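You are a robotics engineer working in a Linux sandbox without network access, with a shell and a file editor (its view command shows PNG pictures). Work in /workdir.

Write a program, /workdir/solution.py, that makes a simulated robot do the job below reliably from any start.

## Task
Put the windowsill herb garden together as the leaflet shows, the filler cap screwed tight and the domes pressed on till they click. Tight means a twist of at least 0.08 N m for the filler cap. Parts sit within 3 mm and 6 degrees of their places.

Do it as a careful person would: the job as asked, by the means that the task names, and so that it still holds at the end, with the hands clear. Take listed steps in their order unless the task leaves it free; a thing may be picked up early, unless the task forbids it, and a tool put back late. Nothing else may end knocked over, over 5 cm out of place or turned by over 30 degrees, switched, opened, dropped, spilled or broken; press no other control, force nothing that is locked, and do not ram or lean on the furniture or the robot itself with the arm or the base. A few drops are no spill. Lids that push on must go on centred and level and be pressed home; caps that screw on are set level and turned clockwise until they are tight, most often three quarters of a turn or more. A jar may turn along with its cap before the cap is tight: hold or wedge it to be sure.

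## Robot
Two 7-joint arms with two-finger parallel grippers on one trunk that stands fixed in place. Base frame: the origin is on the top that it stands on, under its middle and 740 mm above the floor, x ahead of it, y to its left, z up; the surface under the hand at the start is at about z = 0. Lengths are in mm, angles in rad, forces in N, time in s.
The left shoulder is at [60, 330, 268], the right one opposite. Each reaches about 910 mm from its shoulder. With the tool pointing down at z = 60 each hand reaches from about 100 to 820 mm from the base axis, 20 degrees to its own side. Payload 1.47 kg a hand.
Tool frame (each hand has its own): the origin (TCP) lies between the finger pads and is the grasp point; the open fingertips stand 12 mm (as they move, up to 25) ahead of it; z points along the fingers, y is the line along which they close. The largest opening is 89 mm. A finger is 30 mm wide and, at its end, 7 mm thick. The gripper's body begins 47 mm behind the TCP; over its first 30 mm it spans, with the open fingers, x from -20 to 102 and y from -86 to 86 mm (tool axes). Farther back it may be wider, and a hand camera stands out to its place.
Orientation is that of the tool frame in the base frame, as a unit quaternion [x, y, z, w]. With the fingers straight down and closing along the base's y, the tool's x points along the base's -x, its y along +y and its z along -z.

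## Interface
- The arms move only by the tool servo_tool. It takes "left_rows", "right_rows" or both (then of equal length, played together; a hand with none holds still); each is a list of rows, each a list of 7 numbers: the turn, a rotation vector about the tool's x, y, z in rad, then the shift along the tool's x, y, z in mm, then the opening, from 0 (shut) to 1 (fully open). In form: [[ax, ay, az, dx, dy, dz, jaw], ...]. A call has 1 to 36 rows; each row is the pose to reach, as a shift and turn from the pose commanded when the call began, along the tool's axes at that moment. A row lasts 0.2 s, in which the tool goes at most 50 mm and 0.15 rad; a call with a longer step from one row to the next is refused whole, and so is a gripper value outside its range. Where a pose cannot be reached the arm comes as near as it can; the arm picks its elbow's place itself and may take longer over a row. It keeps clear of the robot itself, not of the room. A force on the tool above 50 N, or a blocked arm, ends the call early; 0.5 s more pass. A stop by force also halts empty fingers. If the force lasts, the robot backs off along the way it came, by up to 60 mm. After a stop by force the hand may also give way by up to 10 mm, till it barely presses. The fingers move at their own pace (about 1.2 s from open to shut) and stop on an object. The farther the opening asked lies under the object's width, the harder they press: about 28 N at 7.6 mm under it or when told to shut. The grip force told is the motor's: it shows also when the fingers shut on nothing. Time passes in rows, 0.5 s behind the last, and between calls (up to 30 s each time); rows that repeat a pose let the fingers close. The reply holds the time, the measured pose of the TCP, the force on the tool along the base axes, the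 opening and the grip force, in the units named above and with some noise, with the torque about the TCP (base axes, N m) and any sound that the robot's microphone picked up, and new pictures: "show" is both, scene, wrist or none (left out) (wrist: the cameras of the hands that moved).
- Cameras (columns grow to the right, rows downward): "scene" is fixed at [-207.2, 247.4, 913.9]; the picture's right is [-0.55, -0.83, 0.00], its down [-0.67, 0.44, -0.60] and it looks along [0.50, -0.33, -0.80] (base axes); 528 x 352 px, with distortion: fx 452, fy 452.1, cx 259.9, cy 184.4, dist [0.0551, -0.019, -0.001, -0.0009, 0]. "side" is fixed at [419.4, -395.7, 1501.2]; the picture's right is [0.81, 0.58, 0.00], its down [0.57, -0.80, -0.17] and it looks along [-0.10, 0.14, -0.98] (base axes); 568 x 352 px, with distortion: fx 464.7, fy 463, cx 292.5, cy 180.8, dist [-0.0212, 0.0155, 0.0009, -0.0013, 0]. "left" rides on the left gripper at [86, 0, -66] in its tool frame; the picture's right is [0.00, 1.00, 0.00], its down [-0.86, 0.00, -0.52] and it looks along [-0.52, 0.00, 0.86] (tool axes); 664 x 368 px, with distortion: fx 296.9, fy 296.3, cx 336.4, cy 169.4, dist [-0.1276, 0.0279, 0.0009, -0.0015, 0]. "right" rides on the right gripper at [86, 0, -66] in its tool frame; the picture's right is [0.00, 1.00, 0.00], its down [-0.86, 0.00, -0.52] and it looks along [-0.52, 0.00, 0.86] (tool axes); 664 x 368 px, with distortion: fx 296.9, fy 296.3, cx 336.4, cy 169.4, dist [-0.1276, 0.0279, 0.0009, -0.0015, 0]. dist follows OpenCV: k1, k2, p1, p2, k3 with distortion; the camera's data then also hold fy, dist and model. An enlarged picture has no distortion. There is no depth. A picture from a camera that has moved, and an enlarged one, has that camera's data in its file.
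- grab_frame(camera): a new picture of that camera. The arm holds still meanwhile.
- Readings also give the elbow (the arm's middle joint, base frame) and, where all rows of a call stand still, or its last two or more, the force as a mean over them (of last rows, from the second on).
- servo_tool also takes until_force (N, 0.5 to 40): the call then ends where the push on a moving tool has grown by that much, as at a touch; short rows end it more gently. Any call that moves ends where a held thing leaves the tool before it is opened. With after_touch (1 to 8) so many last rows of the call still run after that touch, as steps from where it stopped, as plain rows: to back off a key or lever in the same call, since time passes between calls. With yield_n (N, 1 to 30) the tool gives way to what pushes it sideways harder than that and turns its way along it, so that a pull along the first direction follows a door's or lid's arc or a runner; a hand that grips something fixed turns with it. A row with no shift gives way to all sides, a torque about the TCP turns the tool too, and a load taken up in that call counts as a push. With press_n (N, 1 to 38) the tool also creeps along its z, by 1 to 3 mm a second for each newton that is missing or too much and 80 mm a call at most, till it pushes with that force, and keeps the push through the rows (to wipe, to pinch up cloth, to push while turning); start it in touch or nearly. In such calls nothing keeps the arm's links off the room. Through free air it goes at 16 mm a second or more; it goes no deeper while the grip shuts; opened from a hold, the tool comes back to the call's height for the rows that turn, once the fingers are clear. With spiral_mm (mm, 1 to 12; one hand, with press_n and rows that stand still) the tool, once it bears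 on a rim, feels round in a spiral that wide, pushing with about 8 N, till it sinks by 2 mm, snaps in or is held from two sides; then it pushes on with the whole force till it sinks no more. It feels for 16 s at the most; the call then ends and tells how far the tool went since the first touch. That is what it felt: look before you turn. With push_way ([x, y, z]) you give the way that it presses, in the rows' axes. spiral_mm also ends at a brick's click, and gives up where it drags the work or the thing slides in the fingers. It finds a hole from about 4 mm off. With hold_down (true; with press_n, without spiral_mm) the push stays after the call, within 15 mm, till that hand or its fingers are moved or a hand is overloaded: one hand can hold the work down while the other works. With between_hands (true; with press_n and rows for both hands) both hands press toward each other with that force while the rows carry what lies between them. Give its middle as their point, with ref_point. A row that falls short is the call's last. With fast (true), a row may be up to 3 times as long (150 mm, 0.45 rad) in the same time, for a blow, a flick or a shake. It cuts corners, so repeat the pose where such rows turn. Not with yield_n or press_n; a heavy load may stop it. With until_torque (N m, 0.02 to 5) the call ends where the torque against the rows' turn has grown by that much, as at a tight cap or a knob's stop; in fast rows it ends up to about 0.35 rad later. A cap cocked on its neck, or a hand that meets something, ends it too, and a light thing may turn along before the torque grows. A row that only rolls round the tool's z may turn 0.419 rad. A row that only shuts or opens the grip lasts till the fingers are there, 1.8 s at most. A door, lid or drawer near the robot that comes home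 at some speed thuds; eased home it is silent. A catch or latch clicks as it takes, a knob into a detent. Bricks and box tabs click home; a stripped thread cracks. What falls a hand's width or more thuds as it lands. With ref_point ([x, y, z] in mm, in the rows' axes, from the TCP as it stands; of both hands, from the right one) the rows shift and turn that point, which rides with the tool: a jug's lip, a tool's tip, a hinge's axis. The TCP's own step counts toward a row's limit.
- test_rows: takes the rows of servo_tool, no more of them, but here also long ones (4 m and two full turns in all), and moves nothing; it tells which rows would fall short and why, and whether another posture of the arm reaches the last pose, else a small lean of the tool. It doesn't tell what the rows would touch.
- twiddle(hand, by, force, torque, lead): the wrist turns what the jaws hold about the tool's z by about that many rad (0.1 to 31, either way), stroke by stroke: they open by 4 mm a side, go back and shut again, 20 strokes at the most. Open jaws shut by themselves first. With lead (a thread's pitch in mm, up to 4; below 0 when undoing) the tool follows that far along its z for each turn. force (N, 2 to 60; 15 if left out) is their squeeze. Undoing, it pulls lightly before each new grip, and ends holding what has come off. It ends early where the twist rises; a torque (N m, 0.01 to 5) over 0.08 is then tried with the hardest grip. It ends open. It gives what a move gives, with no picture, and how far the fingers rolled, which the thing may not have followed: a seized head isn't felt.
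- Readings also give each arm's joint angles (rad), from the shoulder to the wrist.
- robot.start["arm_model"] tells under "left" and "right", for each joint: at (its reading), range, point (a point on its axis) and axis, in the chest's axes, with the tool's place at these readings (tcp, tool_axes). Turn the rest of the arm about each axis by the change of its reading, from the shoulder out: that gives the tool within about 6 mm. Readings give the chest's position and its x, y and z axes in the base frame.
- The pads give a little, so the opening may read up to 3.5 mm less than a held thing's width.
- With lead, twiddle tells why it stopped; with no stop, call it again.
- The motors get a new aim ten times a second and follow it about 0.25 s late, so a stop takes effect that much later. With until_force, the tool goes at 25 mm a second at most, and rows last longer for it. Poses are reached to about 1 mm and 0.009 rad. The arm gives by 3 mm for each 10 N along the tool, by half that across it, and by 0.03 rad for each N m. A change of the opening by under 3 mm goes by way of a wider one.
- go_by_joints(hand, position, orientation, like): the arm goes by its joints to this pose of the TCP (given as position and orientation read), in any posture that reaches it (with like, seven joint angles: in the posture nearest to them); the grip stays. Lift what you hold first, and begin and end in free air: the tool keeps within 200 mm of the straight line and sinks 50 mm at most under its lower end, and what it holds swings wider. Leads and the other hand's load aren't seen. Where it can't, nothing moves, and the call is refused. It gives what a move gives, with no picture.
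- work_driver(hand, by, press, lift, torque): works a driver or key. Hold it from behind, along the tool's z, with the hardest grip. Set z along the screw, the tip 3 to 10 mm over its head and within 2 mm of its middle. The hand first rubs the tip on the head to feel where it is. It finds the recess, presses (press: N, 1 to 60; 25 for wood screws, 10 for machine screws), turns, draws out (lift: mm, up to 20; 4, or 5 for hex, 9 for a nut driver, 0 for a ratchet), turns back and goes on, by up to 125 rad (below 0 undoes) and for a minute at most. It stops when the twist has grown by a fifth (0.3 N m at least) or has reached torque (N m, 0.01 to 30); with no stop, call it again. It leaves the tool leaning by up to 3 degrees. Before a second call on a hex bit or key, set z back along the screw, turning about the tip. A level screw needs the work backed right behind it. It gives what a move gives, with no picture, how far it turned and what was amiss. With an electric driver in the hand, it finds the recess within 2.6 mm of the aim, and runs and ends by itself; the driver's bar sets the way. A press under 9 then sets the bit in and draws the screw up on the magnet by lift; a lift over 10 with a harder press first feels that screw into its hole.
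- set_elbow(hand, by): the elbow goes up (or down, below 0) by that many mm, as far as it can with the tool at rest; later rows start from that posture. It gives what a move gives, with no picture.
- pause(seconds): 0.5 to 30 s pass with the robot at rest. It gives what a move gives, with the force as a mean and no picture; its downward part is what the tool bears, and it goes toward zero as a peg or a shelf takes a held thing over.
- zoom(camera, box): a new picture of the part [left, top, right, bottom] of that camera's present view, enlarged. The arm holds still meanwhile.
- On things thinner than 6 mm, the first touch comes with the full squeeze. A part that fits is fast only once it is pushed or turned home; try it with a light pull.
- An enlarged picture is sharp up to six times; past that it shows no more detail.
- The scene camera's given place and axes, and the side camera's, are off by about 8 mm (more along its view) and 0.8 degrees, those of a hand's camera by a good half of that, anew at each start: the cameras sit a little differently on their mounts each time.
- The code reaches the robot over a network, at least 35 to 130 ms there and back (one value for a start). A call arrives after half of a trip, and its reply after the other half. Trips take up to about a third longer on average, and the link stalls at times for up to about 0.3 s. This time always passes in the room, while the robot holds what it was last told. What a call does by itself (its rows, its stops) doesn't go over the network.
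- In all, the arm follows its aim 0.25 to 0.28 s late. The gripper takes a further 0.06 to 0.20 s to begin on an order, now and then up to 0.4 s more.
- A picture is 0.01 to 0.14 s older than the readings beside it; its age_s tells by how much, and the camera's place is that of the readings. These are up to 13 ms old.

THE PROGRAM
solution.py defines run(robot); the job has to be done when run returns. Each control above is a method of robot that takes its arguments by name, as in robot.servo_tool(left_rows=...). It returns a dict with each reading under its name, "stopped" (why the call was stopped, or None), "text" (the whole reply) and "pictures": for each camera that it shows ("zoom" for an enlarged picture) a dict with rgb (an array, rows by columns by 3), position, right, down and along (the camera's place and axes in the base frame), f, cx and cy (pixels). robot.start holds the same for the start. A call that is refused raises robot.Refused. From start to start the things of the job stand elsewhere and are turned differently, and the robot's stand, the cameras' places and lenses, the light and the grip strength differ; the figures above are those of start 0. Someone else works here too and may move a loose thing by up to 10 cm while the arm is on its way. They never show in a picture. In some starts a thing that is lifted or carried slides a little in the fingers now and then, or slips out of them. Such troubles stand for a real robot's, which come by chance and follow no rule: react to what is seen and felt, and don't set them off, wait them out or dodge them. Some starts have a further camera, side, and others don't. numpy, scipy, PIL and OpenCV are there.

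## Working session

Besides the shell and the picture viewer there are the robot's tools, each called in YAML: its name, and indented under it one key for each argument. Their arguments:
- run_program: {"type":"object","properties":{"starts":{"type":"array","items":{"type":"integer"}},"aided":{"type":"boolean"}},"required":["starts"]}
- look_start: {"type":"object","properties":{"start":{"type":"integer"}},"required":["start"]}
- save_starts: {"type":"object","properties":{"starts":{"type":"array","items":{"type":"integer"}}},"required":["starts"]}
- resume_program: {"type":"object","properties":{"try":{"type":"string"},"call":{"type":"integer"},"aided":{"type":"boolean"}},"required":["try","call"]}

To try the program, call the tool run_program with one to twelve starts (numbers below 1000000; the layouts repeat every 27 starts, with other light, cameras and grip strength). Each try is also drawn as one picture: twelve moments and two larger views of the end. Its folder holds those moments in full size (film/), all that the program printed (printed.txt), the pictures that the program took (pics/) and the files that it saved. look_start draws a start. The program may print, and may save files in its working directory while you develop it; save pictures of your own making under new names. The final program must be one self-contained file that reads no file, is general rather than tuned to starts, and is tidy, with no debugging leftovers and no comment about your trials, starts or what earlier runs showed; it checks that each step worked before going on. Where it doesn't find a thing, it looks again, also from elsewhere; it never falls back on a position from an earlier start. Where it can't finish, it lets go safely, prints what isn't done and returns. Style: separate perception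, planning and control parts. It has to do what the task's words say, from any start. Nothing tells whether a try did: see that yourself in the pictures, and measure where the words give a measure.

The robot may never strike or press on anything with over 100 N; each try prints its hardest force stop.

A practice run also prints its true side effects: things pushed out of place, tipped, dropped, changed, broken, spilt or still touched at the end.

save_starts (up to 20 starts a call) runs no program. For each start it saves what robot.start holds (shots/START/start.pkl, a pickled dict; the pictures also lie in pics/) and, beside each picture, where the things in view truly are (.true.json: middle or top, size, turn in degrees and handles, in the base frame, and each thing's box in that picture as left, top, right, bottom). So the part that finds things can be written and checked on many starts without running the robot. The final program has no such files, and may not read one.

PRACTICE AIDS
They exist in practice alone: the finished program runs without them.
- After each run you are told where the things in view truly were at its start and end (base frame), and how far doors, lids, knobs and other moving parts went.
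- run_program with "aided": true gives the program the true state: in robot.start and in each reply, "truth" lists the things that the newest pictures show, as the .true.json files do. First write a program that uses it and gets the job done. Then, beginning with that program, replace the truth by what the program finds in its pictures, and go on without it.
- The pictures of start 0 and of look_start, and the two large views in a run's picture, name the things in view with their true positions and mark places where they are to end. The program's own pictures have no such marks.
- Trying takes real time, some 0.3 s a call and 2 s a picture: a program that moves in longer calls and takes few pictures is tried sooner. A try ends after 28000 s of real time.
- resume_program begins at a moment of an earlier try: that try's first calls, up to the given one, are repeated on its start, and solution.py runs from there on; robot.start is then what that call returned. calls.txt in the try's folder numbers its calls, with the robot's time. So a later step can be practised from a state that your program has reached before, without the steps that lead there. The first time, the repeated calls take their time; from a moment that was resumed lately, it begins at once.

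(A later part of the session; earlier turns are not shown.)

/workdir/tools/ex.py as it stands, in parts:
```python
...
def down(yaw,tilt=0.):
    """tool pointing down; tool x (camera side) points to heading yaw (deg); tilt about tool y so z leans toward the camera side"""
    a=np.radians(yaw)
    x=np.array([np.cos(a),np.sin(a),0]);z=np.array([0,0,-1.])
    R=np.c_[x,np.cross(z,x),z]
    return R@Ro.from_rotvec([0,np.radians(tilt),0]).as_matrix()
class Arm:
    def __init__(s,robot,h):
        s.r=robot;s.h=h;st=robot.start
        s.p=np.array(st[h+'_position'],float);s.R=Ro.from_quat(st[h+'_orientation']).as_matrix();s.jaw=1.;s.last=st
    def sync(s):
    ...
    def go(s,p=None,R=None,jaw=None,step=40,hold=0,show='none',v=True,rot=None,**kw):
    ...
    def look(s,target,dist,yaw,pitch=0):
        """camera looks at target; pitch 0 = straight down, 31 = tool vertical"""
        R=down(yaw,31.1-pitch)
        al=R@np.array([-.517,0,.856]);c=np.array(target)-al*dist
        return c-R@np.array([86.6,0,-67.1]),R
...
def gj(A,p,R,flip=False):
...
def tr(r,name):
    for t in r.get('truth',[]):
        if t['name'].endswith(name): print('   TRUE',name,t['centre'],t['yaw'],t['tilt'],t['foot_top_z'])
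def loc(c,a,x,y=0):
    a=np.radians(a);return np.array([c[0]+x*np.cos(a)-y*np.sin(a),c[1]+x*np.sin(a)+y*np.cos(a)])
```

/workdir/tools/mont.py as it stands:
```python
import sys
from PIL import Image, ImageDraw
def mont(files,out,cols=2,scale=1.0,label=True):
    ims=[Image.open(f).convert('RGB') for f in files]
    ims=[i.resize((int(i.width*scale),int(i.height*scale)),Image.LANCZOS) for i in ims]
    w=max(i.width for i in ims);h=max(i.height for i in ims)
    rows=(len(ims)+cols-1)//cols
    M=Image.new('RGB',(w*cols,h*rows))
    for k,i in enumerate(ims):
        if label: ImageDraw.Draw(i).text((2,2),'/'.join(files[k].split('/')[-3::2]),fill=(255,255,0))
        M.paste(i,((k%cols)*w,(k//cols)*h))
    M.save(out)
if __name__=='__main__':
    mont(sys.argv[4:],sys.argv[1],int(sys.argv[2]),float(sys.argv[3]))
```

resume_program:
  try: "005_start0"
  call: 30
  aided: true

```text
start 0: the program ran to its end; ended at 264 s after 75 calls; force stops 1, the hardest at 50 N; side effects: none; picture: runs/006_start0/film.png
truly, at the start (base frame, mm): garden tank middle [307.0, -192.0, 30.0], turned 96.0 degrees; garden deck middle [450.0, -230.0, 10.0], turned -91.0 degrees; plant basket middle [337.0, 69.0, 25.0], turned -50.0 degrees; seedling plug middle [249.0, 40.0, 33.0], turned 153.0 degrees; plant basket middle [474.0, -32.0, 25.0], turned 167.0 degrees; seedling plug middle [183.0, -137.0, 33.0], turned -44.0 degrees; plant basket middle [170.0, -2.0, 25.0], turned -63.0 degrees; seedling plug middle [260.0, 219.0, 33.0], turned 7.0 degrees; water gauge middle [284.0, -465.0, 46.0], turned -102.0 degrees; lamp post middle [353.0, -480.0, 90.0], turned -102.0 degrees; lamp bar middle [324.0, -657.0, 13.0], turned 163.0 degrees; filler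 cap middle [472.0, -486.0, 8.0], turned 115.0 degrees; dome middle [550.0, 74.0, 18.0], turned -12.0 degrees; dome middle [109.0, 94.0, 18.0], turned -134.0 degrees; dome middle [332.0, 238.0, 18.0], turned -48.0 degrees; post holder middle [318.0, -472.0, 17.0], turned -102.0 degrees
truly, at the end (base frame, mm): garden tank middle [306.0, -191.0, 30.0], turned 96.0 degrees; garden deck middle [321.0, -190.0, 62.0], turned 96.0 degrees; plant basket middle [319.0, -175.0, 51.0], turned -53.0 degrees; seedling plug middle [318.0, -175.0, 62.0], turned 147.0 degrees; plant basket middle [474.0, -32.0, 25.0], turned 167.0 degrees; seedling plug middle [183.0, -137.0, 33.0], turned -44.0 degrees; plant basket middle [170.0, -2.0, 25.0], turned -63.0 degrees; seedling plug middle [260.0, 219.0, 33.0], turned 7.0 degrees; water gauge middle [314.0, -128.0, 55.0], turned -174.0 degrees; lamp post middle [256.0, -197.0, 110.0], turned -84.0 degrees; lamp bar middle [350.0, -668.0, 13.0], turned 163.0 degrees; filler cap middle [308.0, -76.0, 68.0], turned 26.0 degrees; dome middle [550.0, 74.0, 18.0], turned -12.0 degrees; dome middle [109.0, 94.0, 18.0], turned -134.0 degrees; dome middle [319.0, -175.0, 88.0], turned 133.0 degrees; door panel middle [362.0, 380.0, 72.0], turned -90.0 degrees
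0.8] err [-0.02 -0.31 40.8 ] F [0.2, -0.4, 1.0] T [-0.03, 0.0, -0.03] gap 14.1 gf 27.8 ["stopped in row 15 (right hand): the force on the tool changed by as much as was asked; the commanded pose now lies on the row's line, as far along as the tool got"]
   TRUE post [256.0, -197.0, 110.0] -84.0 0 [25.0, 195.0]
r 234.1 [ 257.3 -196.2  190.7] err [ 0.5  0.  -0.1] F [-0.4, -0.4, 3.5] T [-0.05, 0.04, -0.02] gap 14.1 gf 27.7 
   TRUE post [256.0, -197.0, 110.0] -84.0 0 [25.0, 195.0]
r 235.9 [ 257.2 -196.2  190.8] err [-0.1  0.   0.1] F [-0.2, 0.5, -0.1] T [-0.03, 0.04, 0.0] gap 40.1 gf 0.1 
r 237.1 [ 256.6 -195.5  296.9] err [ 0.49  1.05 -3.1 ] F [0.3, 0.9, -0.2] T [0.01, 0.05, -0.01] gap 40.1 gf 0.0 
   TRUE post [256.0, -197.0, 110.0] -84.0 0 [25.0, 195.0]
BAR
r 240.9 [ 322.2 -659.4  300.4] err [-0.15 -0.37  0.4 ] F [-0.9, -0.5, 0.4] T [0.0, 0.01, -0.04] gap 40.1 gf 0.0 
r 242.8 [ 323.3 -657.5   75.2] err [ 0.95  1.53 -0.8 ] F [0.4, 0.9, 0.0] T [0.0, 0.0, -0.02] gap 49.9 gf 0.0 
r 244.9 [ 325.3 -662.9   36.2] err [ 2.95 -3.87 10.2 ] F [-0.7, 1.0, 20.6] T [0.3, 0.01, -0.03] gap 52.2 gf 4.9 
r 246.4 [ 326.  -663.6   38.1] err [ 3.65 -4.57 12.1 ] F [-1.1, -0.2, 2.1] T [0.03, 0.02, -0.01] gap 0.0 gf 17.2 ['stopped in row 1 (right hand): the force on the tool passed its limit at 50 N (the readings are from after the stop); the commanded pose is now the measured one']
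r 247.6 [ 321.6 -658.9   70.6] err [-0.75  0.13 -0.4 ] F [0.1, 0.4, -1.3] T [0.01, -0.03, 0.0] gap 0.0 gf 16.9 
r 249.6 [ 320.8 -659.4  300.4] err [-1.55 -0.37  0.4 ] F [-0.5, -0.1, -0.1] T [0.0, 0.0, -0.04] gap 0.0 gf 16.9 
   TRUE bar [350.0, -668.0, 13.0] 163.0 0 [0.0, 26.0]
r 253.3 [ 287.8 -192.7  299.8] err [-0.11  0.22 -0.2 ] F [-0.3, 0.2, 0.0] T [0.05, -0.01, -0.01] gap 0.0 gf 16.3 
r 254.7 [ 287.8 -193.8  225.7] err [-0.11 -0.88  0.7 ] F [0.2, 0.1, -0.3] T [0.03, 0.07, 0.0] gap 0.0 gf 16.9 
r 258.1 [ 287.3 -190.8  169.8] err [-0.71  1.25 -0.2 ] F [0.4, 0.3, 0.3] T [-0.02, 0.01, -0.01] gap 0.0 gf 17.4 
   TRUE bar [350.0, -668.0, 13.0] 163.0 0 [0.0, 26.0]
r 260.9 [ 287.7 -191.4  142. ] err [  0.4  -0.6 -27.8] F [-0.2, -0.5, 0.2] T [0.01, 0.02, -0.02] gap 0.0 gf 16.9 
   TRUE bar [350.0, -668.0, 13.0] 163.0 0 [0.0, 26.0]
r 262.5 [ 287.7 -191.4  141.9] err [ 0.   0.  -0.1] F [0.1, -0.1, -0.1] T [-0.02, 0.01, -0.03] gap 49.9 gf 0.0 
r 263.9 [ 288.6 -193.3  301.4] err [ 0.69 -0.38  1.4 ] F [0.9, 0.3, 0.1] T [-0.04, -0.04, 0.04] gap 49.9 gf 0.1 
   TRUE bar [350.0, -668.0, 13.0] 163.0 0 [0.0, 26.0]
```

```bash
cd /workdir; grep -E "TRUE|^[A-Z]|\['|\[\"|gf 2" runs/006_start0/printed.txt | sed -e "s/; the commanded pose now lies on the row's line, as far along as the tool got//" -e 's/: the force on the tool changed by as much as was asked//' -e 's/T \[[^]]*\]//' | awk '/^BAR/{exit} /TRUE|^[A-Z]|stopped|sound|click/{if(p)print p; p=""; print; next} {p=$0}' | cut -c1-220;  python3 tools/mont.py tmp/a.png 5 0.6 $(ls runs/006_start0/pics/*.png | grep -E "left|right"| tail -n 30)
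```

```text
GAUGE
r 111.5 [ 285.2 -464.4  281.9] err [1.2 0.6 1.9] F [0.7, -1.1, 0.0]  gap 17.8 gf 27.8 
   TRUE gauge [285.0, -465.0, 236.0] -102.0 0 [195.0, 276.0]
r 118.1 [ 312.5 -128.1  158. ] err [-0.18 -0.4  -2.  ] F [0.1, 0.4, 0.1]  gap 17.8 gf 27.7 
r 122.2 [ 313.4 -127.   100.8] err [ 0.54  0.3  20.8 ] F [1.2, -0.6, 0.0]  gap 17.8 gf 28.1 ["stopped in row 18 (right hand)"]
   TRUE gauge [313.0, -127.0, 55.0] -174.0 0 [14.0, 95.0]
r 125.0 [ 313.8 -126.9  100.8] err [0.4 0.1 0. ] F [-1.7, -0.3, 6.8]  gap 17.8 gf 28.3 
   TRUE gauge [314.0, -127.0, 55.0] -174.0 0 [14.0, 95.0]
   TRUE gauge [314.0, -127.0, 55.0] -174.0 0 [14.0, 95.0]
BASKET
l 147.2 [335.3  68.7 200.2] err [-1.7 -0.3  0.2] F [1.2, -0.1, 0.5]  gap 50.8 gf 27.1 
   TRUE basket [336.0, 68.0, 169.0] -49.0 0 [145.0, 194.0]
   TRUE basket [474.0, -32.0, 25.0] 167.0 0 [0.0, 49.0]
   TRUE basket [170.0, -2.0, 25.0] -63.0 0 [0.0, 49.0]
l 151.8 [ 318.8 -175.3  131. ] err [ 0.91 -1.9   1.  ] F [0.5, 0.0, 0.3]  gap 50.8 gf 27.2 
l 155.3 [ 317.8 -172.    82.8] err [ 0.82 -0.49 12.8 ] F [0.4, 0.6, 0.6]  gap 50.8 gf 27.2 ["stopped in row 15 (left hand)"]
   TRUE basket [318.0, -173.0, 52.0] -53.0 0 [28.0, 77.0]
   TRUE basket [474.0, -32.0, 25.0] 167.0 0 [0.0, 49.0]
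   TRUE basket [170.0, -2.0, 25.0] -63.0 0 [0.0, 49.0]
l 158.1 [ 317.7 -172.    82.7] err [-0.1  0.  -0.1] F [0.4, 0.8, 5.7]  gap 50.8 gf 27.5 
   TRUE basket [318.0, -173.0, 52.0] -53.0 0 [28.0, 77.0]
   TRUE basket [474.0, -32.0, 25.0] 167.0 0 [0.0, 49.0]
   TRUE basket [170.0, -2.0, 25.0] -63.0 0 [0.0, 49.0]
   TRUE basket [318.0, -173.0, 51.0] -52.0 0 [26.0, 75.0]
   TRUE basket [474.0, -32.0, 25.0] 167.0 0 [0.0, 49.0]
   TRUE basket [170.0, -2.0, 25.0] -63.0 0 [0.0, 49.0]
PLUG
l 170.2 [248.4  39.5 200.1] err [-0.6 -0.5  0.1] F [1.0, 0.3, 0.2]  gap 33.6 gf 27.5 
   TRUE plug [248.0, 40.0, 164.0] 153.0 0 [131.0, 197.0]
   TRUE plug [183.0, -137.0, 33.0] -44.0 0 [0.0, 66.0]
   TRUE plug [260.0, 219.0, 33.0] 7.0 0 [0.0, 66.0]
l 173.1 [ 318.9 -173.   158.5] err [ 1.01  0.4  -1.5 ] F [0.2, 0.0, -0.1]  gap 33.6 gf 28.2 
l 177.3 [ 317.2 -174.1   99.7] err [ 0.32 -0.29 29.7 ] F [-0.5, 0.3, 0.2]  gap 33.6 gf 28.4 ["stopped in row 18 (left hand)"]
   TRUE plug [317.0, -174.0, 64.0] 150.0 0 [31.0, 97.0]
   TRUE plug [183.0, -137.0, 33.0] -44.0 0 [0.0, 66.0]
   TRUE plug [260.0, 219.0, 33.0] 7.0 0 [0.0, 66.0]
l 180.1 [ 317.4 -174.8   99.6] err [ 0.2 -0.7 -0.1] F [0.3, 1.0, 3.2]  gap 33.6 gf 28.2 
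   TRUE plug [317.0, -174.0, 64.0] 150.0 0 [31.0, 97.0]
   TRUE plug [183.0, -137.0, 33.0] -44.0 0 [0.0, 66.0]
   TRUE plug [260.0, 219.0, 33.0] 7.0 0 [0.0, 66.0]
   TRUE plug [317.0, -174.0, 62.0] 149.0 0 [29.0, 95.0]
   TRUE plug [183.0, -137.0, 33.0] -44.0 0 [0.0, 66.0]
   TRUE plug [260.0, 219.0, 33.0] 7.0 0 [0.0, 66.0]
DOME
l 195.8 [332.2 237.6 200.4] err [ 0.2 -0.4  0.4] F [0.1, 0.4, -0.6]  gap 50.0 gf 27.1 
   TRUE dome [550.0, 74.0, 18.0] -12.0 0 [0.0, 37.0]
   TRUE dome [109.0, 94.0, 18.0] -134.0 0 [0.0, 37.0]
   TRUE dome [332.0, 238.0, 188.0] -48.0 0 [170.0, 207.0]
l 202.4 [ 318.2 -173.4  138.8] err [ 0.31  0.   -1.2 ] F [-0.1, -0.3, -0.1]  gap 50.0 gf 27.5 
l 205.6 [ 317.6 -173.9  100.8] err [ 0.02 -0.49 20.8 ] F [-0.1, -1.0, 0.5]  gap 49.4 gf 26.6 ['heard: snap', "stopped in row 13 (left hand)"]
   TRUE dome [550.0, 74.0, 18.0] -12.0 0 [0.0, 37.0]
   TRUE dome [109.0, 94.0, 18.0] -134.0 0 [0.0, 37.0]
   TRUE dome [318.0, -174.0, 88.0] 138.0 0 [70.0, 107.0]
l 208.4 [ 318.6 -176.3   97.5] err [ 1.  -2.4 -3.3] F [-3.0, 5.7, 21.0]  gap 48.9 gf 24.0 
   TRUE dome [550.0, 74.0, 18.0] -12.0 0 [0.0, 37.0]
   TRUE dome [109.0, 94.0, 18.0] -134.0 0 [0.0, 37.0]
   TRUE dome [319.0, -176.0, 88.0] 133.0 0 [70.0, 107.0]
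   TRUE dome [550.0, 74.0, 18.0] -12.0 0 [0.0, 37.0]
   TRUE dome [109.0, 94.0, 18.0] -134.0 0 [0.0, 37.0]
   TRUE dome [319.0, -175.0, 88.0] 133.0 0 [70.0, 107.0]
POST
r 224.2 [ 352.6 -478.2  300.1] err [-0.4  1.8  0.1] F [-0.4, -0.4, -0.8]  gap 14.1 gf 27.0 
   TRUE post [352.0, -478.0, 219.0] -103.0 0 [134.0, 304.0]
r 227.8 [ 255.4 -197.2  241. ] err [-0.71 -0.65  1.  ] F [0.9, 0.3, -0.3]  gap 14.1 gf 28.1 
r 231.3 [ 256.8 -196.2  190.8] err [-0.02 -0.31 40.8 ] F [0.2, -0.4, 1.0]  gap 14.1 gf 27.8 ["stopped in row 15 (right hand)"]
   TRUE post [256.0, -197.0, 110.0] -84.0 0 [25.0, 195.0]
r 234.1 [ 257.3 -196.2  190.7] err [ 0.5  0.  -0.1] F [-0.4, -0.4, 3.5]  gap 14.1 gf 27.7 
   TRUE post [256.0, -197.0, 110.0] -84.0 0 [25.0, 195.0]
   TRUE post [256.0, -197.0, 110.0] -84.0 0 [25.0, 195.0]
```

View /workdir/tmp/a.png

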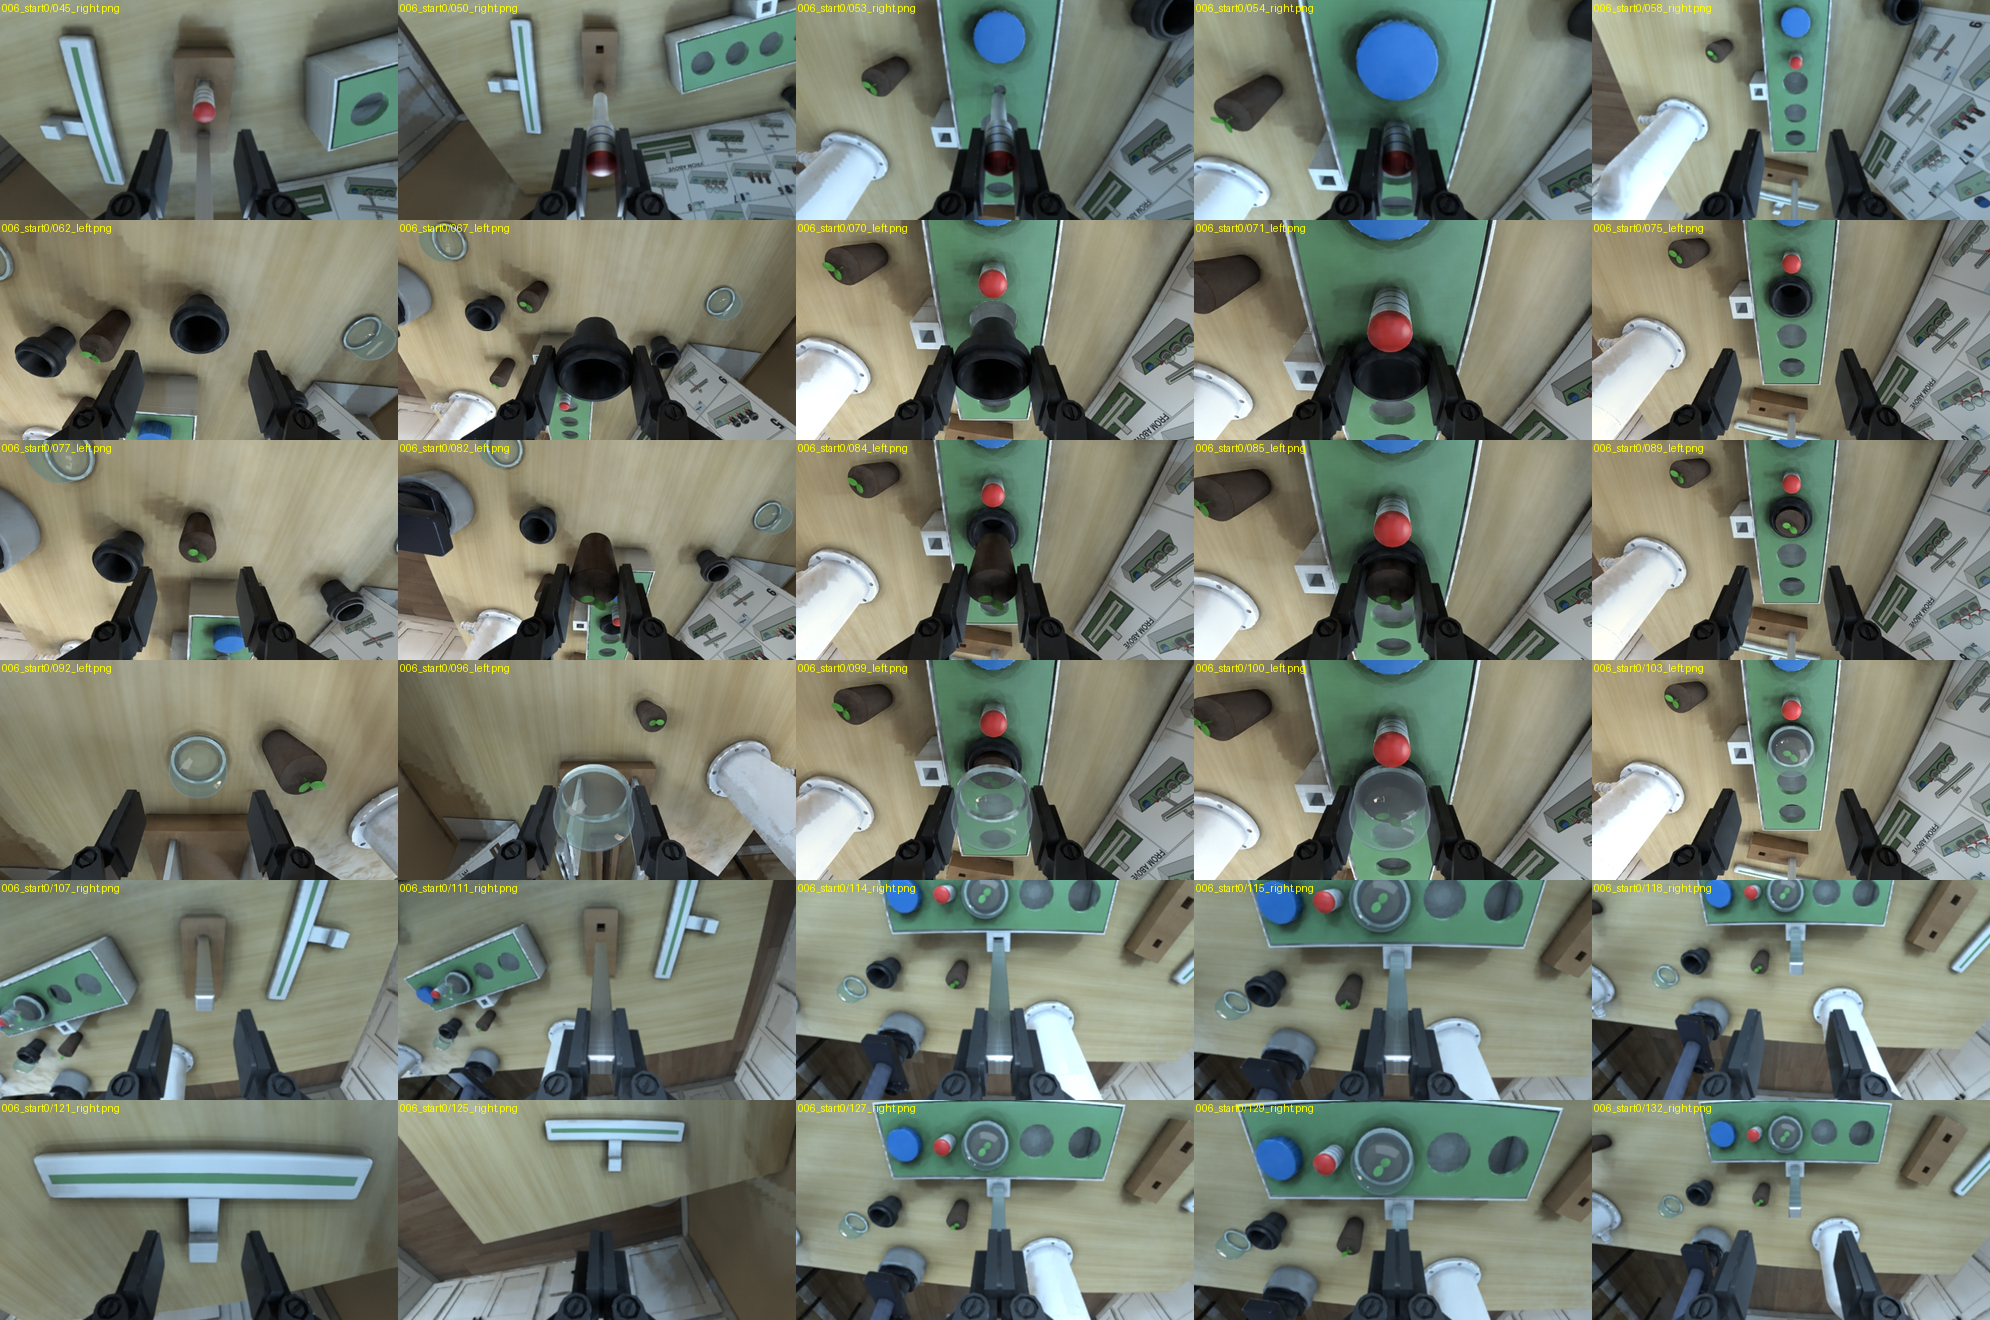

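```bash
cd /workdir
tail -16 runs/006_start0/calls.txt | cut -c1-60 | tr '\n' ';'
cat > solution.py <<'E'
import sys,os,time
sys.path.insert(0,'/workdir/tools')
from ex import *
def run(robot):
    L=Arm(robot,'left');A=Arm(robot,'right')
    T=(320.2,-189.6);ta=96.5
    A.jaw=.5
    def pick(A,c,hd,z,op,name,up=280):
        gj(A,[*c,up],down(hd));A.go([*c,z+50],jaw=op/89,hold=1,show='wrist');A.go([*c,z],step=12,hold=2)
        A.go(jaw=0);A.go([*c,z+45],step=15);r=A.go([*c,up],hold=1,show='wrist');tr(r,name)
    def put(A,c,hd,z,op,name,up=280,press=6,z0=None,**kw):
        gj(A,[*c,up],down(hd));r=A.go([*c,z0],hold=2,show='wrist');tr(r,name)
        e=np.array(r[A.h+'_position'])[:2]-c;c2=c-e
        r=A.go([*c2,z],step=4,until_force=4,show='wrist');tr(r,name)
        r=A.go(hold=10,press_n=press,**kw);tr(r,name)
        A.go(jaw=op/89);r=A.go([*c,up],show='wrist');tr(r,name)
    B=(331.6,-628.4);ba=163.2
    pick(A,loc(B,ba,0,64),ba-90,29,50,'bar',300)
    put(A,loc(T,ta,0,64),ta-90,170,50,'bar',300,z0=245)
    gj(A,[250,-600,330],down(90))
    def shot(A,t,d,yaw,pitch,box=None):
        p,R=A.look(t,d,yaw,pitch)
        try: gj(A,p,R)
        except Exception as e: print('skip',e);return
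        robot.pause(seconds=.5)
        w=box/d*297
        z=robot.zoom(camera=A.h,box=[int(336-w*.9),int(169-w/2),int(336+w*.9),int(169+w/2)])
    for yaw,pitch in((100,40),(170,35),(40,35),(130,60)):
        shot(L,[300,-190,130],330,yaw,pitch,220)
E
```

```text
90 231.3 s servo_tool;91 234.1 s servo_tool;92 235.9 s servo_tool;93 237.1 s servo_tool;94 240.9 s go_by_joints;95 242.8 s servo_tool;96 244.9 s servo_tool;97 246.4 s servo_tool;98 247.6 s servo_tool;99 249.6 s servo_tool;100 253.3 s go_by_joints;101 254.7 s servo_tool;102 258.1 s servo_tool;103 260.9 s servo_tool;104 262.5 s servo_tool;105 263.9 s servo_tool;
```

resume_program:
  try: "006_start0"
  call: 93
  aided: true

```text
start 0: the program ran to its end; ended at 292 s after 25 calls; force stops 0; side effects: none; picture: runs/007_start0/film.png
truly, at the start (base frame, mm): garden tank middle [307.0, -192.0, 30.0], turned 96.0 degrees; garden deck middle [450.0, -230.0, 10.0], turned -91.0 degrees; plant basket middle [337.0, 69.0, 25.0], turned -50.0 degrees; seedling plug middle [249.0, 40.0, 33.0], turned 153.0 degrees; plant basket middle [474.0, -32.0, 25.0], turned 167.0 degrees; seedling plug middle [183.0, -137.0, 33.0], turned -44.0 degrees; plant basket middle [170.0, -2.0, 25.0], turned -63.0 degrees; seedling plug middle [260.0, 219.0, 33.0], turned 7.0 degrees; water gauge middle [284.0, -465.0, 46.0], turned -102.0 degrees; lamp post middle [353.0, -480.0, 90.0], turned -102.0 degrees; lamp bar middle [324.0, -657.0, 13.0], turned 163.0 degrees; filler cap middle [472.0, -486.0, 8.0], turned 115.0 degrees; dome middle [550.0, 74.0, 18.0], turned -12.0 degrees; dome middle [109.0, 94.0, 18.0], turned -134.0 degrees; dome middle [332.0, 238.0, 18.0], turned -48.0 degrees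; post holder middle [318.0, -472.0, 17.0], turned -102.0 degrees
truly, at the end (base frame, mm): garden tank middle [306.0, -191.0, 30.0], turned 96.0 degrees; garden deck middle [321.0, -190.0, 62.0], turned 96.0 degrees; plant basket middle [319.0, -175.0, 51.0], turned -53.0 degrees; seedling plug middle [318.0, -175.0, 62.0], turned 147.0 degrees; plant basket middle [474.0, -32.0, 25.0], turned 167.0 degrees; seedling plug middle [183.0, -137.0, 33.0], turned -44.0 degrees; plant basket middle [170.0, -2.0, 25.0], turned -63.0 degrees; seedling plug middle [260.0, 219.0, 33.0], turned 7.0 degrees; water gauge middle [314.0, -128.0, 55.0], turned -174.0 degrees; lamp post middle [258.0, -196.0, 110.0], turned -84.0 degrees; lamp bar middle [294.0, -191.0, 184.0], turned 96.0 degrees; filler cap middle [308.0, -76.0, 68.0], turned 26.0 degrees; dome middle [550.0, 74.0, 18.0], turned -12.0 degrees; dome middle [109.0, 94.0, 18.0], turned -134.0 degrees; dome middle [319.0, -175.0, 88.0], turned 133.0 degrees; post holder middle [318.0, -473.0, 17.0], turned -102.0 degrees
r 241.0 [ 312.7 -689.8  300.3] err [-0.4  -0.13  0.3 ] F [-0.3, 0.3, 0.1] T [0.02, -0.02, 0.0] gap 39.9 gf 0.1 
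r 243.0 [ 313.1 -688.2   78. ] err [-0.    1.47 -1.  ] F [0.0, 0.0, -0.3] T [0.01, -0.01, -0.05] gap 50.1 gf 0.1 
r 245.0 [ 313.  -689.9   28.9] err [-0.1  -0.23 -0.1 ] F [0.6, 0.4, 0.3] T [0.04, 0.01, 0.01] gap 50.1 gf 0.1 
r 246.6 [ 313.  -689.9   29. ] err [-0.1  -0.23  0.  ] F [-0.8, -0.5, -0.4] T [-0.06, -0.05, -0.01] gap 24.2 gf 27.8 
r 247.8 [ 312.3 -688.7   73.8] err [-0.8   0.97 -0.2 ] F [0.3, 0.3, -1.3] T [-0.06, 0.01, 0.0] gap 24.2 gf 28.0 
r 249.8 [ 312.1 -689.8  299.7] err [-1.   -0.13 -0.3 ] F [0.1, -1.1, -0.7] T [-0.05, 0.03, 0.0] gap 24.2 gf 28.7 
   TRUE bar [322.0, -657.0, 284.0] 163.0 0 [270.0, 297.0]
r 253.6 [ 256.9 -196.9  299.9] err [ 0.29 -0.05 -0.1 ] F [-1.1, 0.4, -1.4] T [0.01, 0.06, -0.01] gap 24.2 gf 27.8 
r 254.9 [ 256.2 -197.5  245.1] err [-0.41 -0.65  0.1 ] F [0.9, 0.4, -1.3] T [-0.05, 0.04, 0.01] gap 24.2 gf 28.1 
   TRUE bar [290.0, -194.0, 229.0] 97.0 0 [216.0, 242.0]
r 258.1 [ 256.4 -195.9  202. ] err [-0.62  0.29 32.  ] F [-0.1, -0.4, 0.6] T [-0.03, 0.06, 0.0] gap 24.2 gf 27.5 ["stopped in row 13 (right hand): the force on the tool changed by as much as was asked; the commanded pose now lies on the row's line, as far along as the tool got"]
   TRUE bar [291.0, -192.0, 186.0] 97.0 0 [173.0, 199.0]
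r 260.9 [ 257.4 -195.2  201.8] err [ 1.   0.7 -0.2] F [-0.2, -1.6, 5.9] T [-0.09, 0.07, 0.01] gap 24.2 gf 28.0 
   TRUE bar [292.0, -191.0, 186.0] 97.0 0 [173.0, 199.0]
r 262.7 [ 257.3 -195.3  201.9] err [-0.1 -0.1  0.1] F [0.6, 0.3, -0.8] T [0.06, 0.01, -0.01] gap 49.8 gf 0.0 
r 263.9 [ 258.9 -197.1  296.6] err [ 2.29 -0.25 -3.4 ] F [0.5, 0.5, 0.2] T [0.01, 0.0, 0.02] gap 49.8 gf 0.0 
   TRUE bar [294.0, -191.0, 184.0] 96.0 3 [168.0, 201.0]
r 268.0 [ 249.3 -600.7  329.4] err [-0.7 -0.7 -0.6] F [0.2, -0.4, 0.1] T [0.02, -0.01, 0.02] gap 49.8 gf 0.1 
l 270.4 [280.2 -74.7 329.7] err [ 0.4   0.75 -0.09] F [-0.8, 0.3, -0.1] T [-0.02, -0.03, 0.01] gap 66.1 gf 0.0 
l 278.4 [ 203.  -172.7  338.8] err [-0.03  0.2  -0.37] F [-0.1, 0.1, 0.8] T [-0.01, 0.02, 0.02] gap 66.1 gf 0.1 
l 284.4 [ 375.7 -126.9  339. ] err [ 0.27 -0.19 -0.17] F [-1.0, 0.5, 0.0] T [0.0, 0.01, 0.02] gap 66.1 gf 0.0 
l 291.0 [185.8 -53.7 278.1] err [-0.02  0.22  0.14] F [-0.3, 1.1, 0.2] T [0.02, 0.0, -0.02] gap 66.1 gf 0.0
```

```bash
cd /workdir; head -18 runs/007_start0/printed.txt | cut -c1-200;  python3 tools/mont.py tmp/a.png 3 0.8 $(ls runs/007_start0/pics/*.png | tail -n 9)
```

```text
r 241.0 [ 312.7 -689.8  300.3] err [-0.4  -0.13  0.3 ] F [-0.3, 0.3, 0.1] T [0.02, -0.02, 0.0] gap 39.9 gf 0.1 
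r 243.0 [ 313.1 -688.2   78. ] err [-0.    1.47 -1.  ] F [0.0, 0.0, -0.3] T [0.01, -0.01, -0.05] gap 50.1 gf 0.1 
r 245.0 [ 313.  -689.9   28.9] err [-0.1  -0.23 -0.1 ] F [0.6, 0.4, 0.3] T [0.04, 0.01, 0.01] gap 50.1 gf 0.1 
r 246.6 [ 313.  -689.9   29. ] err [-0.1  -0.23  0.  ] F [-0.8, -0.5, -0.4] T [-0.06, -0.05, -0.01] gap 24.2 gf 27.8 
r 247.8 [ 312.3 -688.7   73.8] err [-0.8   0.97 -0.2 ] F [0.3, 0.3, -1.3] T [-0.06, 0.01, 0.0] gap 24.2 gf 28.0 
r 249.8 [ 312.1 -689.8  299.7] err [-1.   -0.13 -0.3 ] F [0.1, -1.1, -0.7] T [-0.05, 0.03, 0.0] gap 24.2 gf 28.7 
   TRUE bar [322.0, -657.0, 284.0] 163.0 0 [270.0, 297.0]
r 253.6 [ 256.9 -196.9  299.9] err [ 0.29 -0.05 -0.1 ] F [-1.1, 0.4, -1.4] T [0.01, 0.06, -0.01] gap 24.2 gf 27.8 
r 254.9 [ 256.2 -197.5  245.1] err [-0.41 -0.65  0.1 ] F [0.9, 0.4, -1.3] T [-0.05, 0.04, 0.01] gap 24.2 gf 28.1 
   TRUE bar [290.0, -194.0, 229.0] 97.0 0 [216.0, 242.0]
r 258.1 [ 256.4 -195.9  202. ] err [-0.62  0.29 32.  ] F [-0.1, -0.4, 0.6] T [-0.03, 0.06, 0.0] gap 24.2 gf 27.5 ["stopped in row 13 (right hand): the force on the tool changed by as much as was asked
   TRUE bar [291.0, -192.0, 186.0] 97.0 0 [173.0, 199.0]
r 260.9 [ 257.4 -195.2  201.8] err [ 1.   0.7 -0.2] F [-0.2, -1.6, 5.9] T [-0.09, 0.07, 0.01] gap 24.2 gf 28.0 
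   TRUE bar [292.0, -191.0, 186.0] 97.0 0 [173.0, 199.0]
r 262.7 [ 257.3 -195.3  201.9] err [-0.1 -0.1  0.1] F [0.6, 0.3, -0.8] T [0.06, 0.01, -0.01] gap 49.8 gf 0.0 
r 263.9 [ 258.9 -197.1  296.6] err [ 2.29 -0.25 -3.4 ] F [0.5, 0.5, 0.2] T [0.01, 0.0, 0.02] gap 49.8 gf 0.0 
   TRUE bar [294.0, -191.0, 184.0] 96.0 3 [168.0, 201.0]
r 268.0 [ 249.3 -600.7  329.4] err [-0.7 -0.7 -0.6] F [0.2, -0.4, 0.1] T [0.02, -0.01, 0.02] gap 49.8 gf 0.1 
```

View /workdir/tmp/a.png

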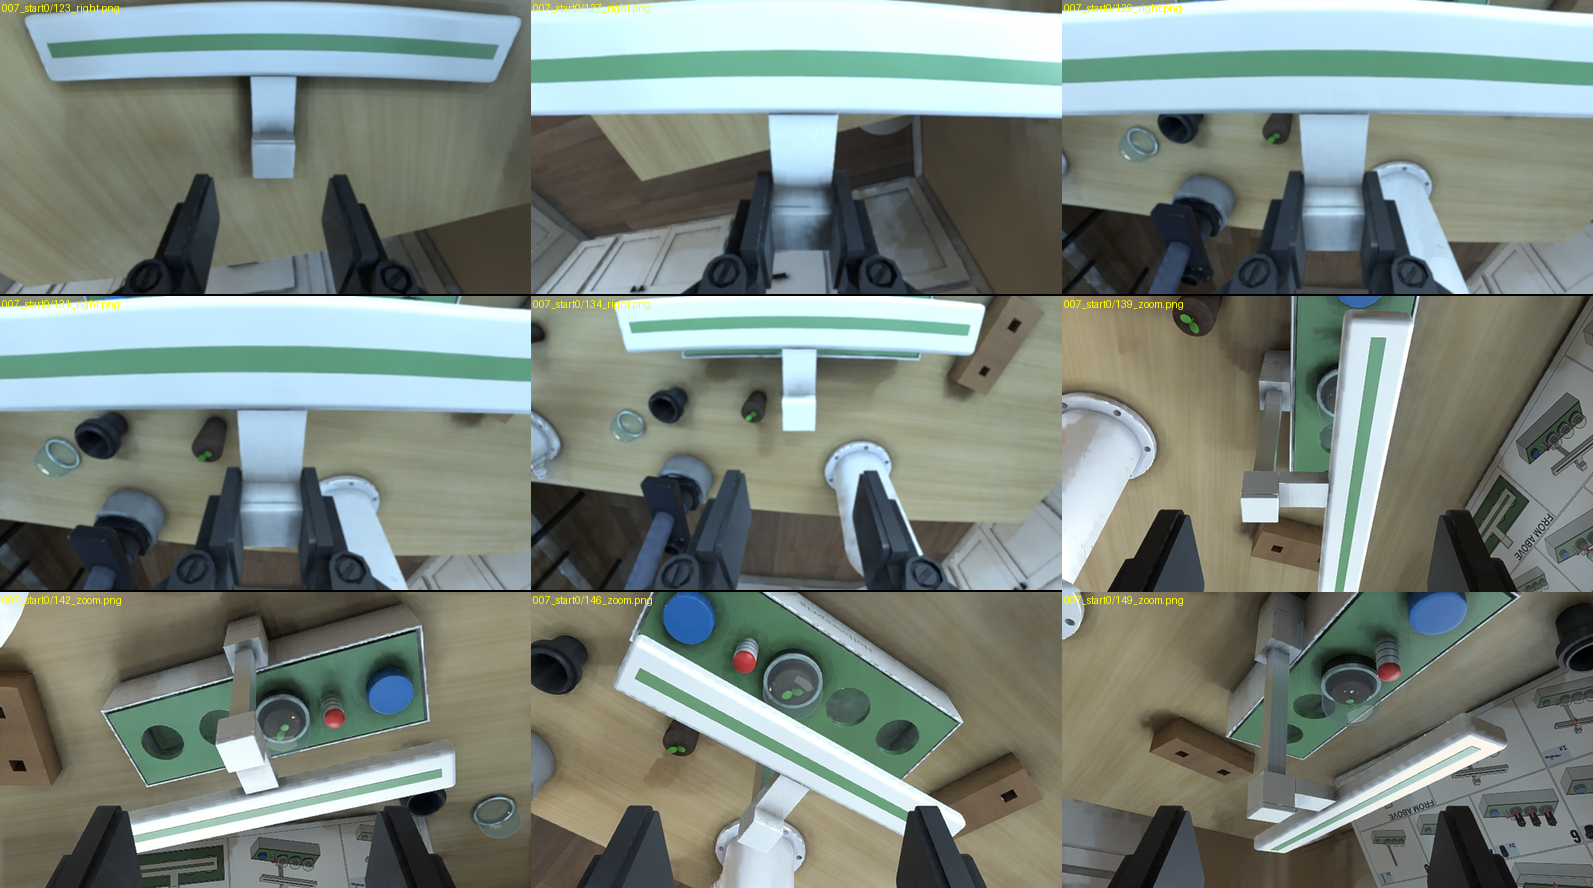

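```bash
cd /workdir
mkdir -p src; cat > src/a_head.py <<'E'
"""Puts the windowsill herb garden together with two arms and their hand cameras.

The file has five parts: geometry, the kit, perception, planning and control.
Lengths are in mm and angles in rad; a pose is a 4 x 4 matrix in the base frame.
"""
from dataclasses import dataclass, field

import cv2
import numpy as np
from scipy import ndimage
from scipy.spatial.transform import Rotation

HANDS = ("left", "right")


class Setback(Exception):
    """A step didn't work; the part in question is looked for and tried again."""


# ======================================================================================
# Geometry
# ======================================================================================

def wrap(angle):
    return (angle + np.pi) % (2 * np.pi) - np.pi


def unit(v):
    return v / np.maximum(np.linalg.norm(v, axis=-1, keepdims=True), 1e-9)


def _axis_turn(angle, i, j):
    angle = np.asarray(angle, float)
    m = np.broadcast_to(np.eye(3), angle.shape + (3, 3)).copy()
    m[..., i, i] = m[..., j, j] = np.cos(angle)
    m[..., j, i] = np.sin(angle)
    m[..., i, j] = -np.sin(angle)
    return m


def rot_y(angle):
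    return _axis_turn(angle, 2, 0)


def rot_z(angle):
    return _axis_turn(angle, 0, 1)


def make_pose(point=(0, 0, 0), turn=np.eye(3)):
    pose = np.eye(4)
    pose[:3, :3], pose[:3, 3] = turn, point
    return pose


def flat_pose(x, y, z=0.0, yaw=0.0):
    return make_pose((x, y, z), rot_z(yaw))


def twist_pose(twist):
    """The pose for a rotation vector followed by a shift, six numbers in all."""
    return make_pose(twist[3:], Rotation.from_rotvec(twist[:3]).as_matrix())


def twist_of(pose):
    return np.r_[Rotation.from_matrix(pose[:3, :3]).as_rotvec(), pose[:3, 3]]


def tool_pose(point, heading, lean=0.0):
    """Fingers down, the camera on the side `heading`, the fingers leaning toward that side."""
    return make_pose(point, rot_z(heading) @ np.diag([1.0, -1.0, -1.0]) @ rot_y(lean))


def inverse(pose):
    return make_pose(-pose[:3, :3].T @ pose[:3, 3], pose[:3, :3].T)


def apply(pose, points):
    return np.asarray(points, float) @ pose[:3, :3].T + pose[:3, 3]


def raised(pose, height):
    return make_pose((0, 0, height)) @ pose


def yaw_of(pose):
    return float(np.arctan2(pose[1, 0], pose[0, 0]))


def tilt_of(pose):
    return float(np.arccos(np.clip(pose[2, 2], -1, 1)))


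def distance(a, b):
    """The level distance between two poses."""
    return float(np.linalg.norm(a[:2, 3] - b[:2, 3]))
E
cat > src/e_arm.py <<'E'


# ======================================================================================
# Planning: the arm
# ======================================================================================

SHOULDER = {"left": np.array([60.0, 330.0, 268.0]), "right": np.array([60.0, -330.0, 268.0])}
JOINT_SIGN = {"left": np.array([-1, 1, -1, 1, -1, 1, -1]), "right": np.ones(7)}
JOINT_LOW = np.array([-3.054, -2.024, -3.054, -0.052, -3.054, -1.658, -3.054])
JOINT_HIGH = np.array([3.054, 2.059, 3.054, 3.159, 3.054, 3.106, 3.054])
UPPER_ARM = np.array([52.5, 0.0, 293.0])
FOREARM = np.array([-77.5, 0.0, 342.5])
WRIST_TO_TOOL = np.array([-76.0, 0.0, 246.8])

# Balls (x, y, z, radius) that cover the links, each in its link's frame.
UPPER_ARM_BALLS = np.array([[0, 0, 0, 85], [0, 0, 80, 72], [0, 0, 160, 55], [15, 0, 230, 68],
                            [52, 0, 293, 85]], float)
FOREARM_BALLS = np.array([[-60, 0, 65, 68], [-77, 0, 140, 50], [-77, 0, 210, 55], [-77, 0, 280, 65],
                          [-77, 0, 342, 70]], float)
COLUMN_BALLS = np.array([[0, 0, z, 48] for z in range(-250, -70, 30)] + [[0, 0, -50, 60]], float)
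CAMERA_POLE_BALLS = np.array([[0, 0, 20, 52], [0, 0, 55, 52], [0, 0, 95, 55], [-45, 0, 95, 45]]
                             + [[-0.26 * (z - 100), 0, z, 30] for z in range(130, 900, 40)], float)


def link_frames(hand, q):
    """For joint angles (..., 7): the turns of the seven links, the elbow, the wrist and the TCP."""
    q = np.asarray(q) * JOINT_SIGN[hand]
    turns = [rot_z(q[..., 0])]
    for joint in range(1, 7):
        turns.append(turns[-1] @ (rot_y if joint % 2 else rot_z)(q[..., joint]))
    turns[6] = turns[6] @ rot_z(np.pi)
    elbow = SHOULDER[hand] + turns[2] @ UPPER_ARM
    wrist = elbow + turns[3] @ FOREARM
    return turns, elbow, wrist, wrist + turns[5] @ WRIST_TO_TOOL


def forward(hand, q):
    turns, _, _, point = link_frames(hand, q)
    return make_pose(point, turns[6])


def postures(hand, pose, count=81):
    """All postures that reach a pose, sampled over the last joint's angle."""
    q7 = np.linspace(-3.0, 3.0, count)
    link6 = pose[:3, :3] @ rot_z(-q7 - np.pi)
    span = pose[:3, 3] - link6 @ WRIST_TO_TOOL - SHOULDER[hand]
    a, b = np.linalg.norm(UPPER_ARM), np.linalg.norm(FOREARM)
    found = []
    with np.errstate(invalid="ignore"):
        q4 = (np.arccos(((span ** 2).sum(1) - a * a - b * b) / (2 * a * b))
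              + np.arccos(UPPER_ARM @ FOREARM / (a * b)))
        span4 = rot_y(-q4) @ UPPER_ARM + FOREARM
        span6 = np.einsum("nji,nj->ni", link6, span)
        bend = np.arccos(span4[:, 2] / np.hypot(span6[:, 0], span6[:, 2]))
        for side in (1, -1):
            q6 = wrap(side * bend - np.arctan2(span6[:, 0], span6[:, 2]))
            span5 = np.einsum("nij,nj->ni", rot_y(q6), span6)
            q5 = wrap(np.arctan2(span4[:, 1], span4[:, 0]) - np.arctan2(span5[:, 1], span5[:, 0]))
            link3 = link6 @ rot_y(-q6) @ rot_z(-q5) @ rot_y(-q4)
            q1 = np.arctan2(link3[:, 1, 2], link3[:, 0, 2])
            q2 = np.arccos(np.clip(link3[:, 2, 2], -1, 1))
            q3 = np.arctan2(link3[:, 2, 1], -link3[:, 2, 0])
            found.append(np.c_[q1, q2, q3, q4, q5, q6, q7])
            found.append(np.c_[wrap(q1 + np.pi), -q2, wrap(q3 + np.pi), q4, q5, q6, q7])
        q = np.vstack(found) * JOINT_SIGN[hand]
        return q[joint_room(q) > 0]


def joint_room(q):
    return np.minimum(q - JOINT_LOW, JOINT_HIGH - q).min(-1)


def track(hand, q, goal):
    """The postures on a straight way to a pose with the least joint motion; None if out of reach."""
    start = forward(hand, q)
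    whole = twist_of(inverse(start) @ goal)
    steps = int(max(np.linalg.norm(whole[3:]) / 25, np.linalg.norm(whole[:3]) / 0.2)) + 1
    way = [np.array(q, float)]
    for step in range(1, steps + 1):
        aim, q = start @ twist_pose(whole * step / steps), way[-1].copy()
        for _ in range(6):
            turns, elbow, wrist, point = link_frames(hand, q)
            error = np.r_[Rotation.from_matrix(aim[:3, :3] @ turns[6].T).as_rotvec(),
                          (aim[:3, 3] - point) / 300]
            if np.abs(error).max() < 5e-4:
                break
            axes = np.array([turn[:, 2 - joint % 2] for joint, turn in enumerate(turns)])
            pivots = np.array([SHOULDER[hand]] * 3 + [elbow, wrist, wrist, point])
            jacobian = np.c_[axes, np.cross(axes, point - pivots) / 300].T * JOINT_SIGN[hand]
            pinned = np.minimum(q - JOINT_LOW, JOINT_HIGH - q) < 0.021
            jacobian[:, pinned] *= 0.1
            move = jacobian.T @ np.linalg.solve(jacobian @ jacobian.T + 1e-5 * np.eye(6), error)
            q = np.clip(q + np.where(pinned, 0.1, 1) * move, JOINT_LOW + 0.02, JOINT_HIGH - 0.02)
        else:
            return None
        if np.abs(q - way[-1]).max() > 0.6:
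            return None
        way.append(q)
    return np.array(way)


def fingertip(gap):
    """How far the fingertips stand ahead of the TCP at this opening."""
    return float(np.sqrt(55.0 ** 2 - (gap / 2 - 9.0) ** 2) - 30.0)


def hand_balls(gap):
    """Balls that cover the gripper, its camera and the wrist, in the tool frame."""
    tip, balls = fingertip(gap), []
    for side in (-1, 1):
        balls += [[x, side * (gap / 2 + 3.5), tip - 4.5, 4.5] for x in (-10, 0, 10)]
        balls += [[x, side * (gap / 2 + 6), tip - back, 7] for x in (-9, 9) for back in (17, 30)]
        balls += [[0, side * (gap / 2 + 14), tip - 47, 17], [0, side * (gap / 2 + 23), tip - 70, 20],
                  [0, side * 30, -105, 39], [0, side * 20, -135, 40]]
    balls += [[86, 0, -70, 24], [62, 0, -100, 13], [0, 0, -175, 50], [0, 0, -220, 48], [0, 0, -260, 52]]
    return np.array(balls, float)


def placed_balls(balls, turn, point):
    """Balls (n, 4) carried by turns (m, 3, 3) and points (m, 3): an array (m, n, 4)."""
    centres = np.einsum("mij,nj->mni", turn, balls[:, :3]) + np.reshape(point, (-1, 1, 3))
    return np.concatenate([centres, np.broadcast_to(balls[:, 3:], centres.shape[:2] + (1,))], -1)


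def arm_balls(hand, q, on_tool):
    """The balls of the upper arm, the forearm and the tool for postures (m, 7)."""
    turns, elbow, _, point = link_frames(hand, q)
    return (placed_balls(UPPER_ARM_BALLS, turns[2], SHOULDER[hand]),
            placed_balls(FOREARM_BALLS, turns[3], elbow), placed_balls(on_tool, turns[6], point))


def column_balls(hand):
    return COLUMN_BALLS + np.r_[SHOULDER[hand], 0]


def ball_gap(a, b):
    """The least gap between two sets of balls, (m, n, 4) and (m or 1, k, 4), for each m."""
    between = np.linalg.norm(a[:, :, None, :3] - b[:, None, :, :3], axis=-1)
    return (between - a[:, :, None, 3] - b[:, None, :, 3]).min((1, 2))
E
cat > tmp/ov.py <<'E'
import pickle
exec(open('src/a_head.py').read());exec(open('src/e_arm.py').read())
ims=[]
for s,cam in((16,'side'),(19,'side'),(14,'side'),(11,'scene'),(10,'scene'),(13,'side')):
    st=pickle.load(open(f'shots/{s}/start.pkl','rb'));p=st['pictures'][cam]
    im=cv2.resize(p['rgb'][...,::-1],None,fx=1.2,fy=1.2)
    B=[CAMERA_POLE_BALLS]
    for h in HANDS:
        B+=[b[0] for b in arm_balls(h,np.array([st[h+'_joint angles']]),hand_balls(89))]+[column_balls(h)]
    B=np.vstack(B);Y=(B[:,:3]-p['position'])@np.array([p['right'],p['down'],p['along']]).T
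    for y,r in zip(Y,B[:,3]):
        if y[2]>100: cv2.circle(im,(int(1.2*(p['f']*y[0]/y[2]+p['cx'])),int(1.2*(p['f']*y[1]/y[2]+p['cy']))),int(1.2*r*p['f']/y[2]),(0,0,255),1)
    ims.append(cv2.copyMakeBorder(im,0,0,0,682-im.shape[1],0))
cv2.imwrite('tmp/a.png',np.vstack([np.hstack(ims[:3]),np.hstack(ims[3:])]))
E
python3 tmp/ov.py
```

```text
(no output)
```

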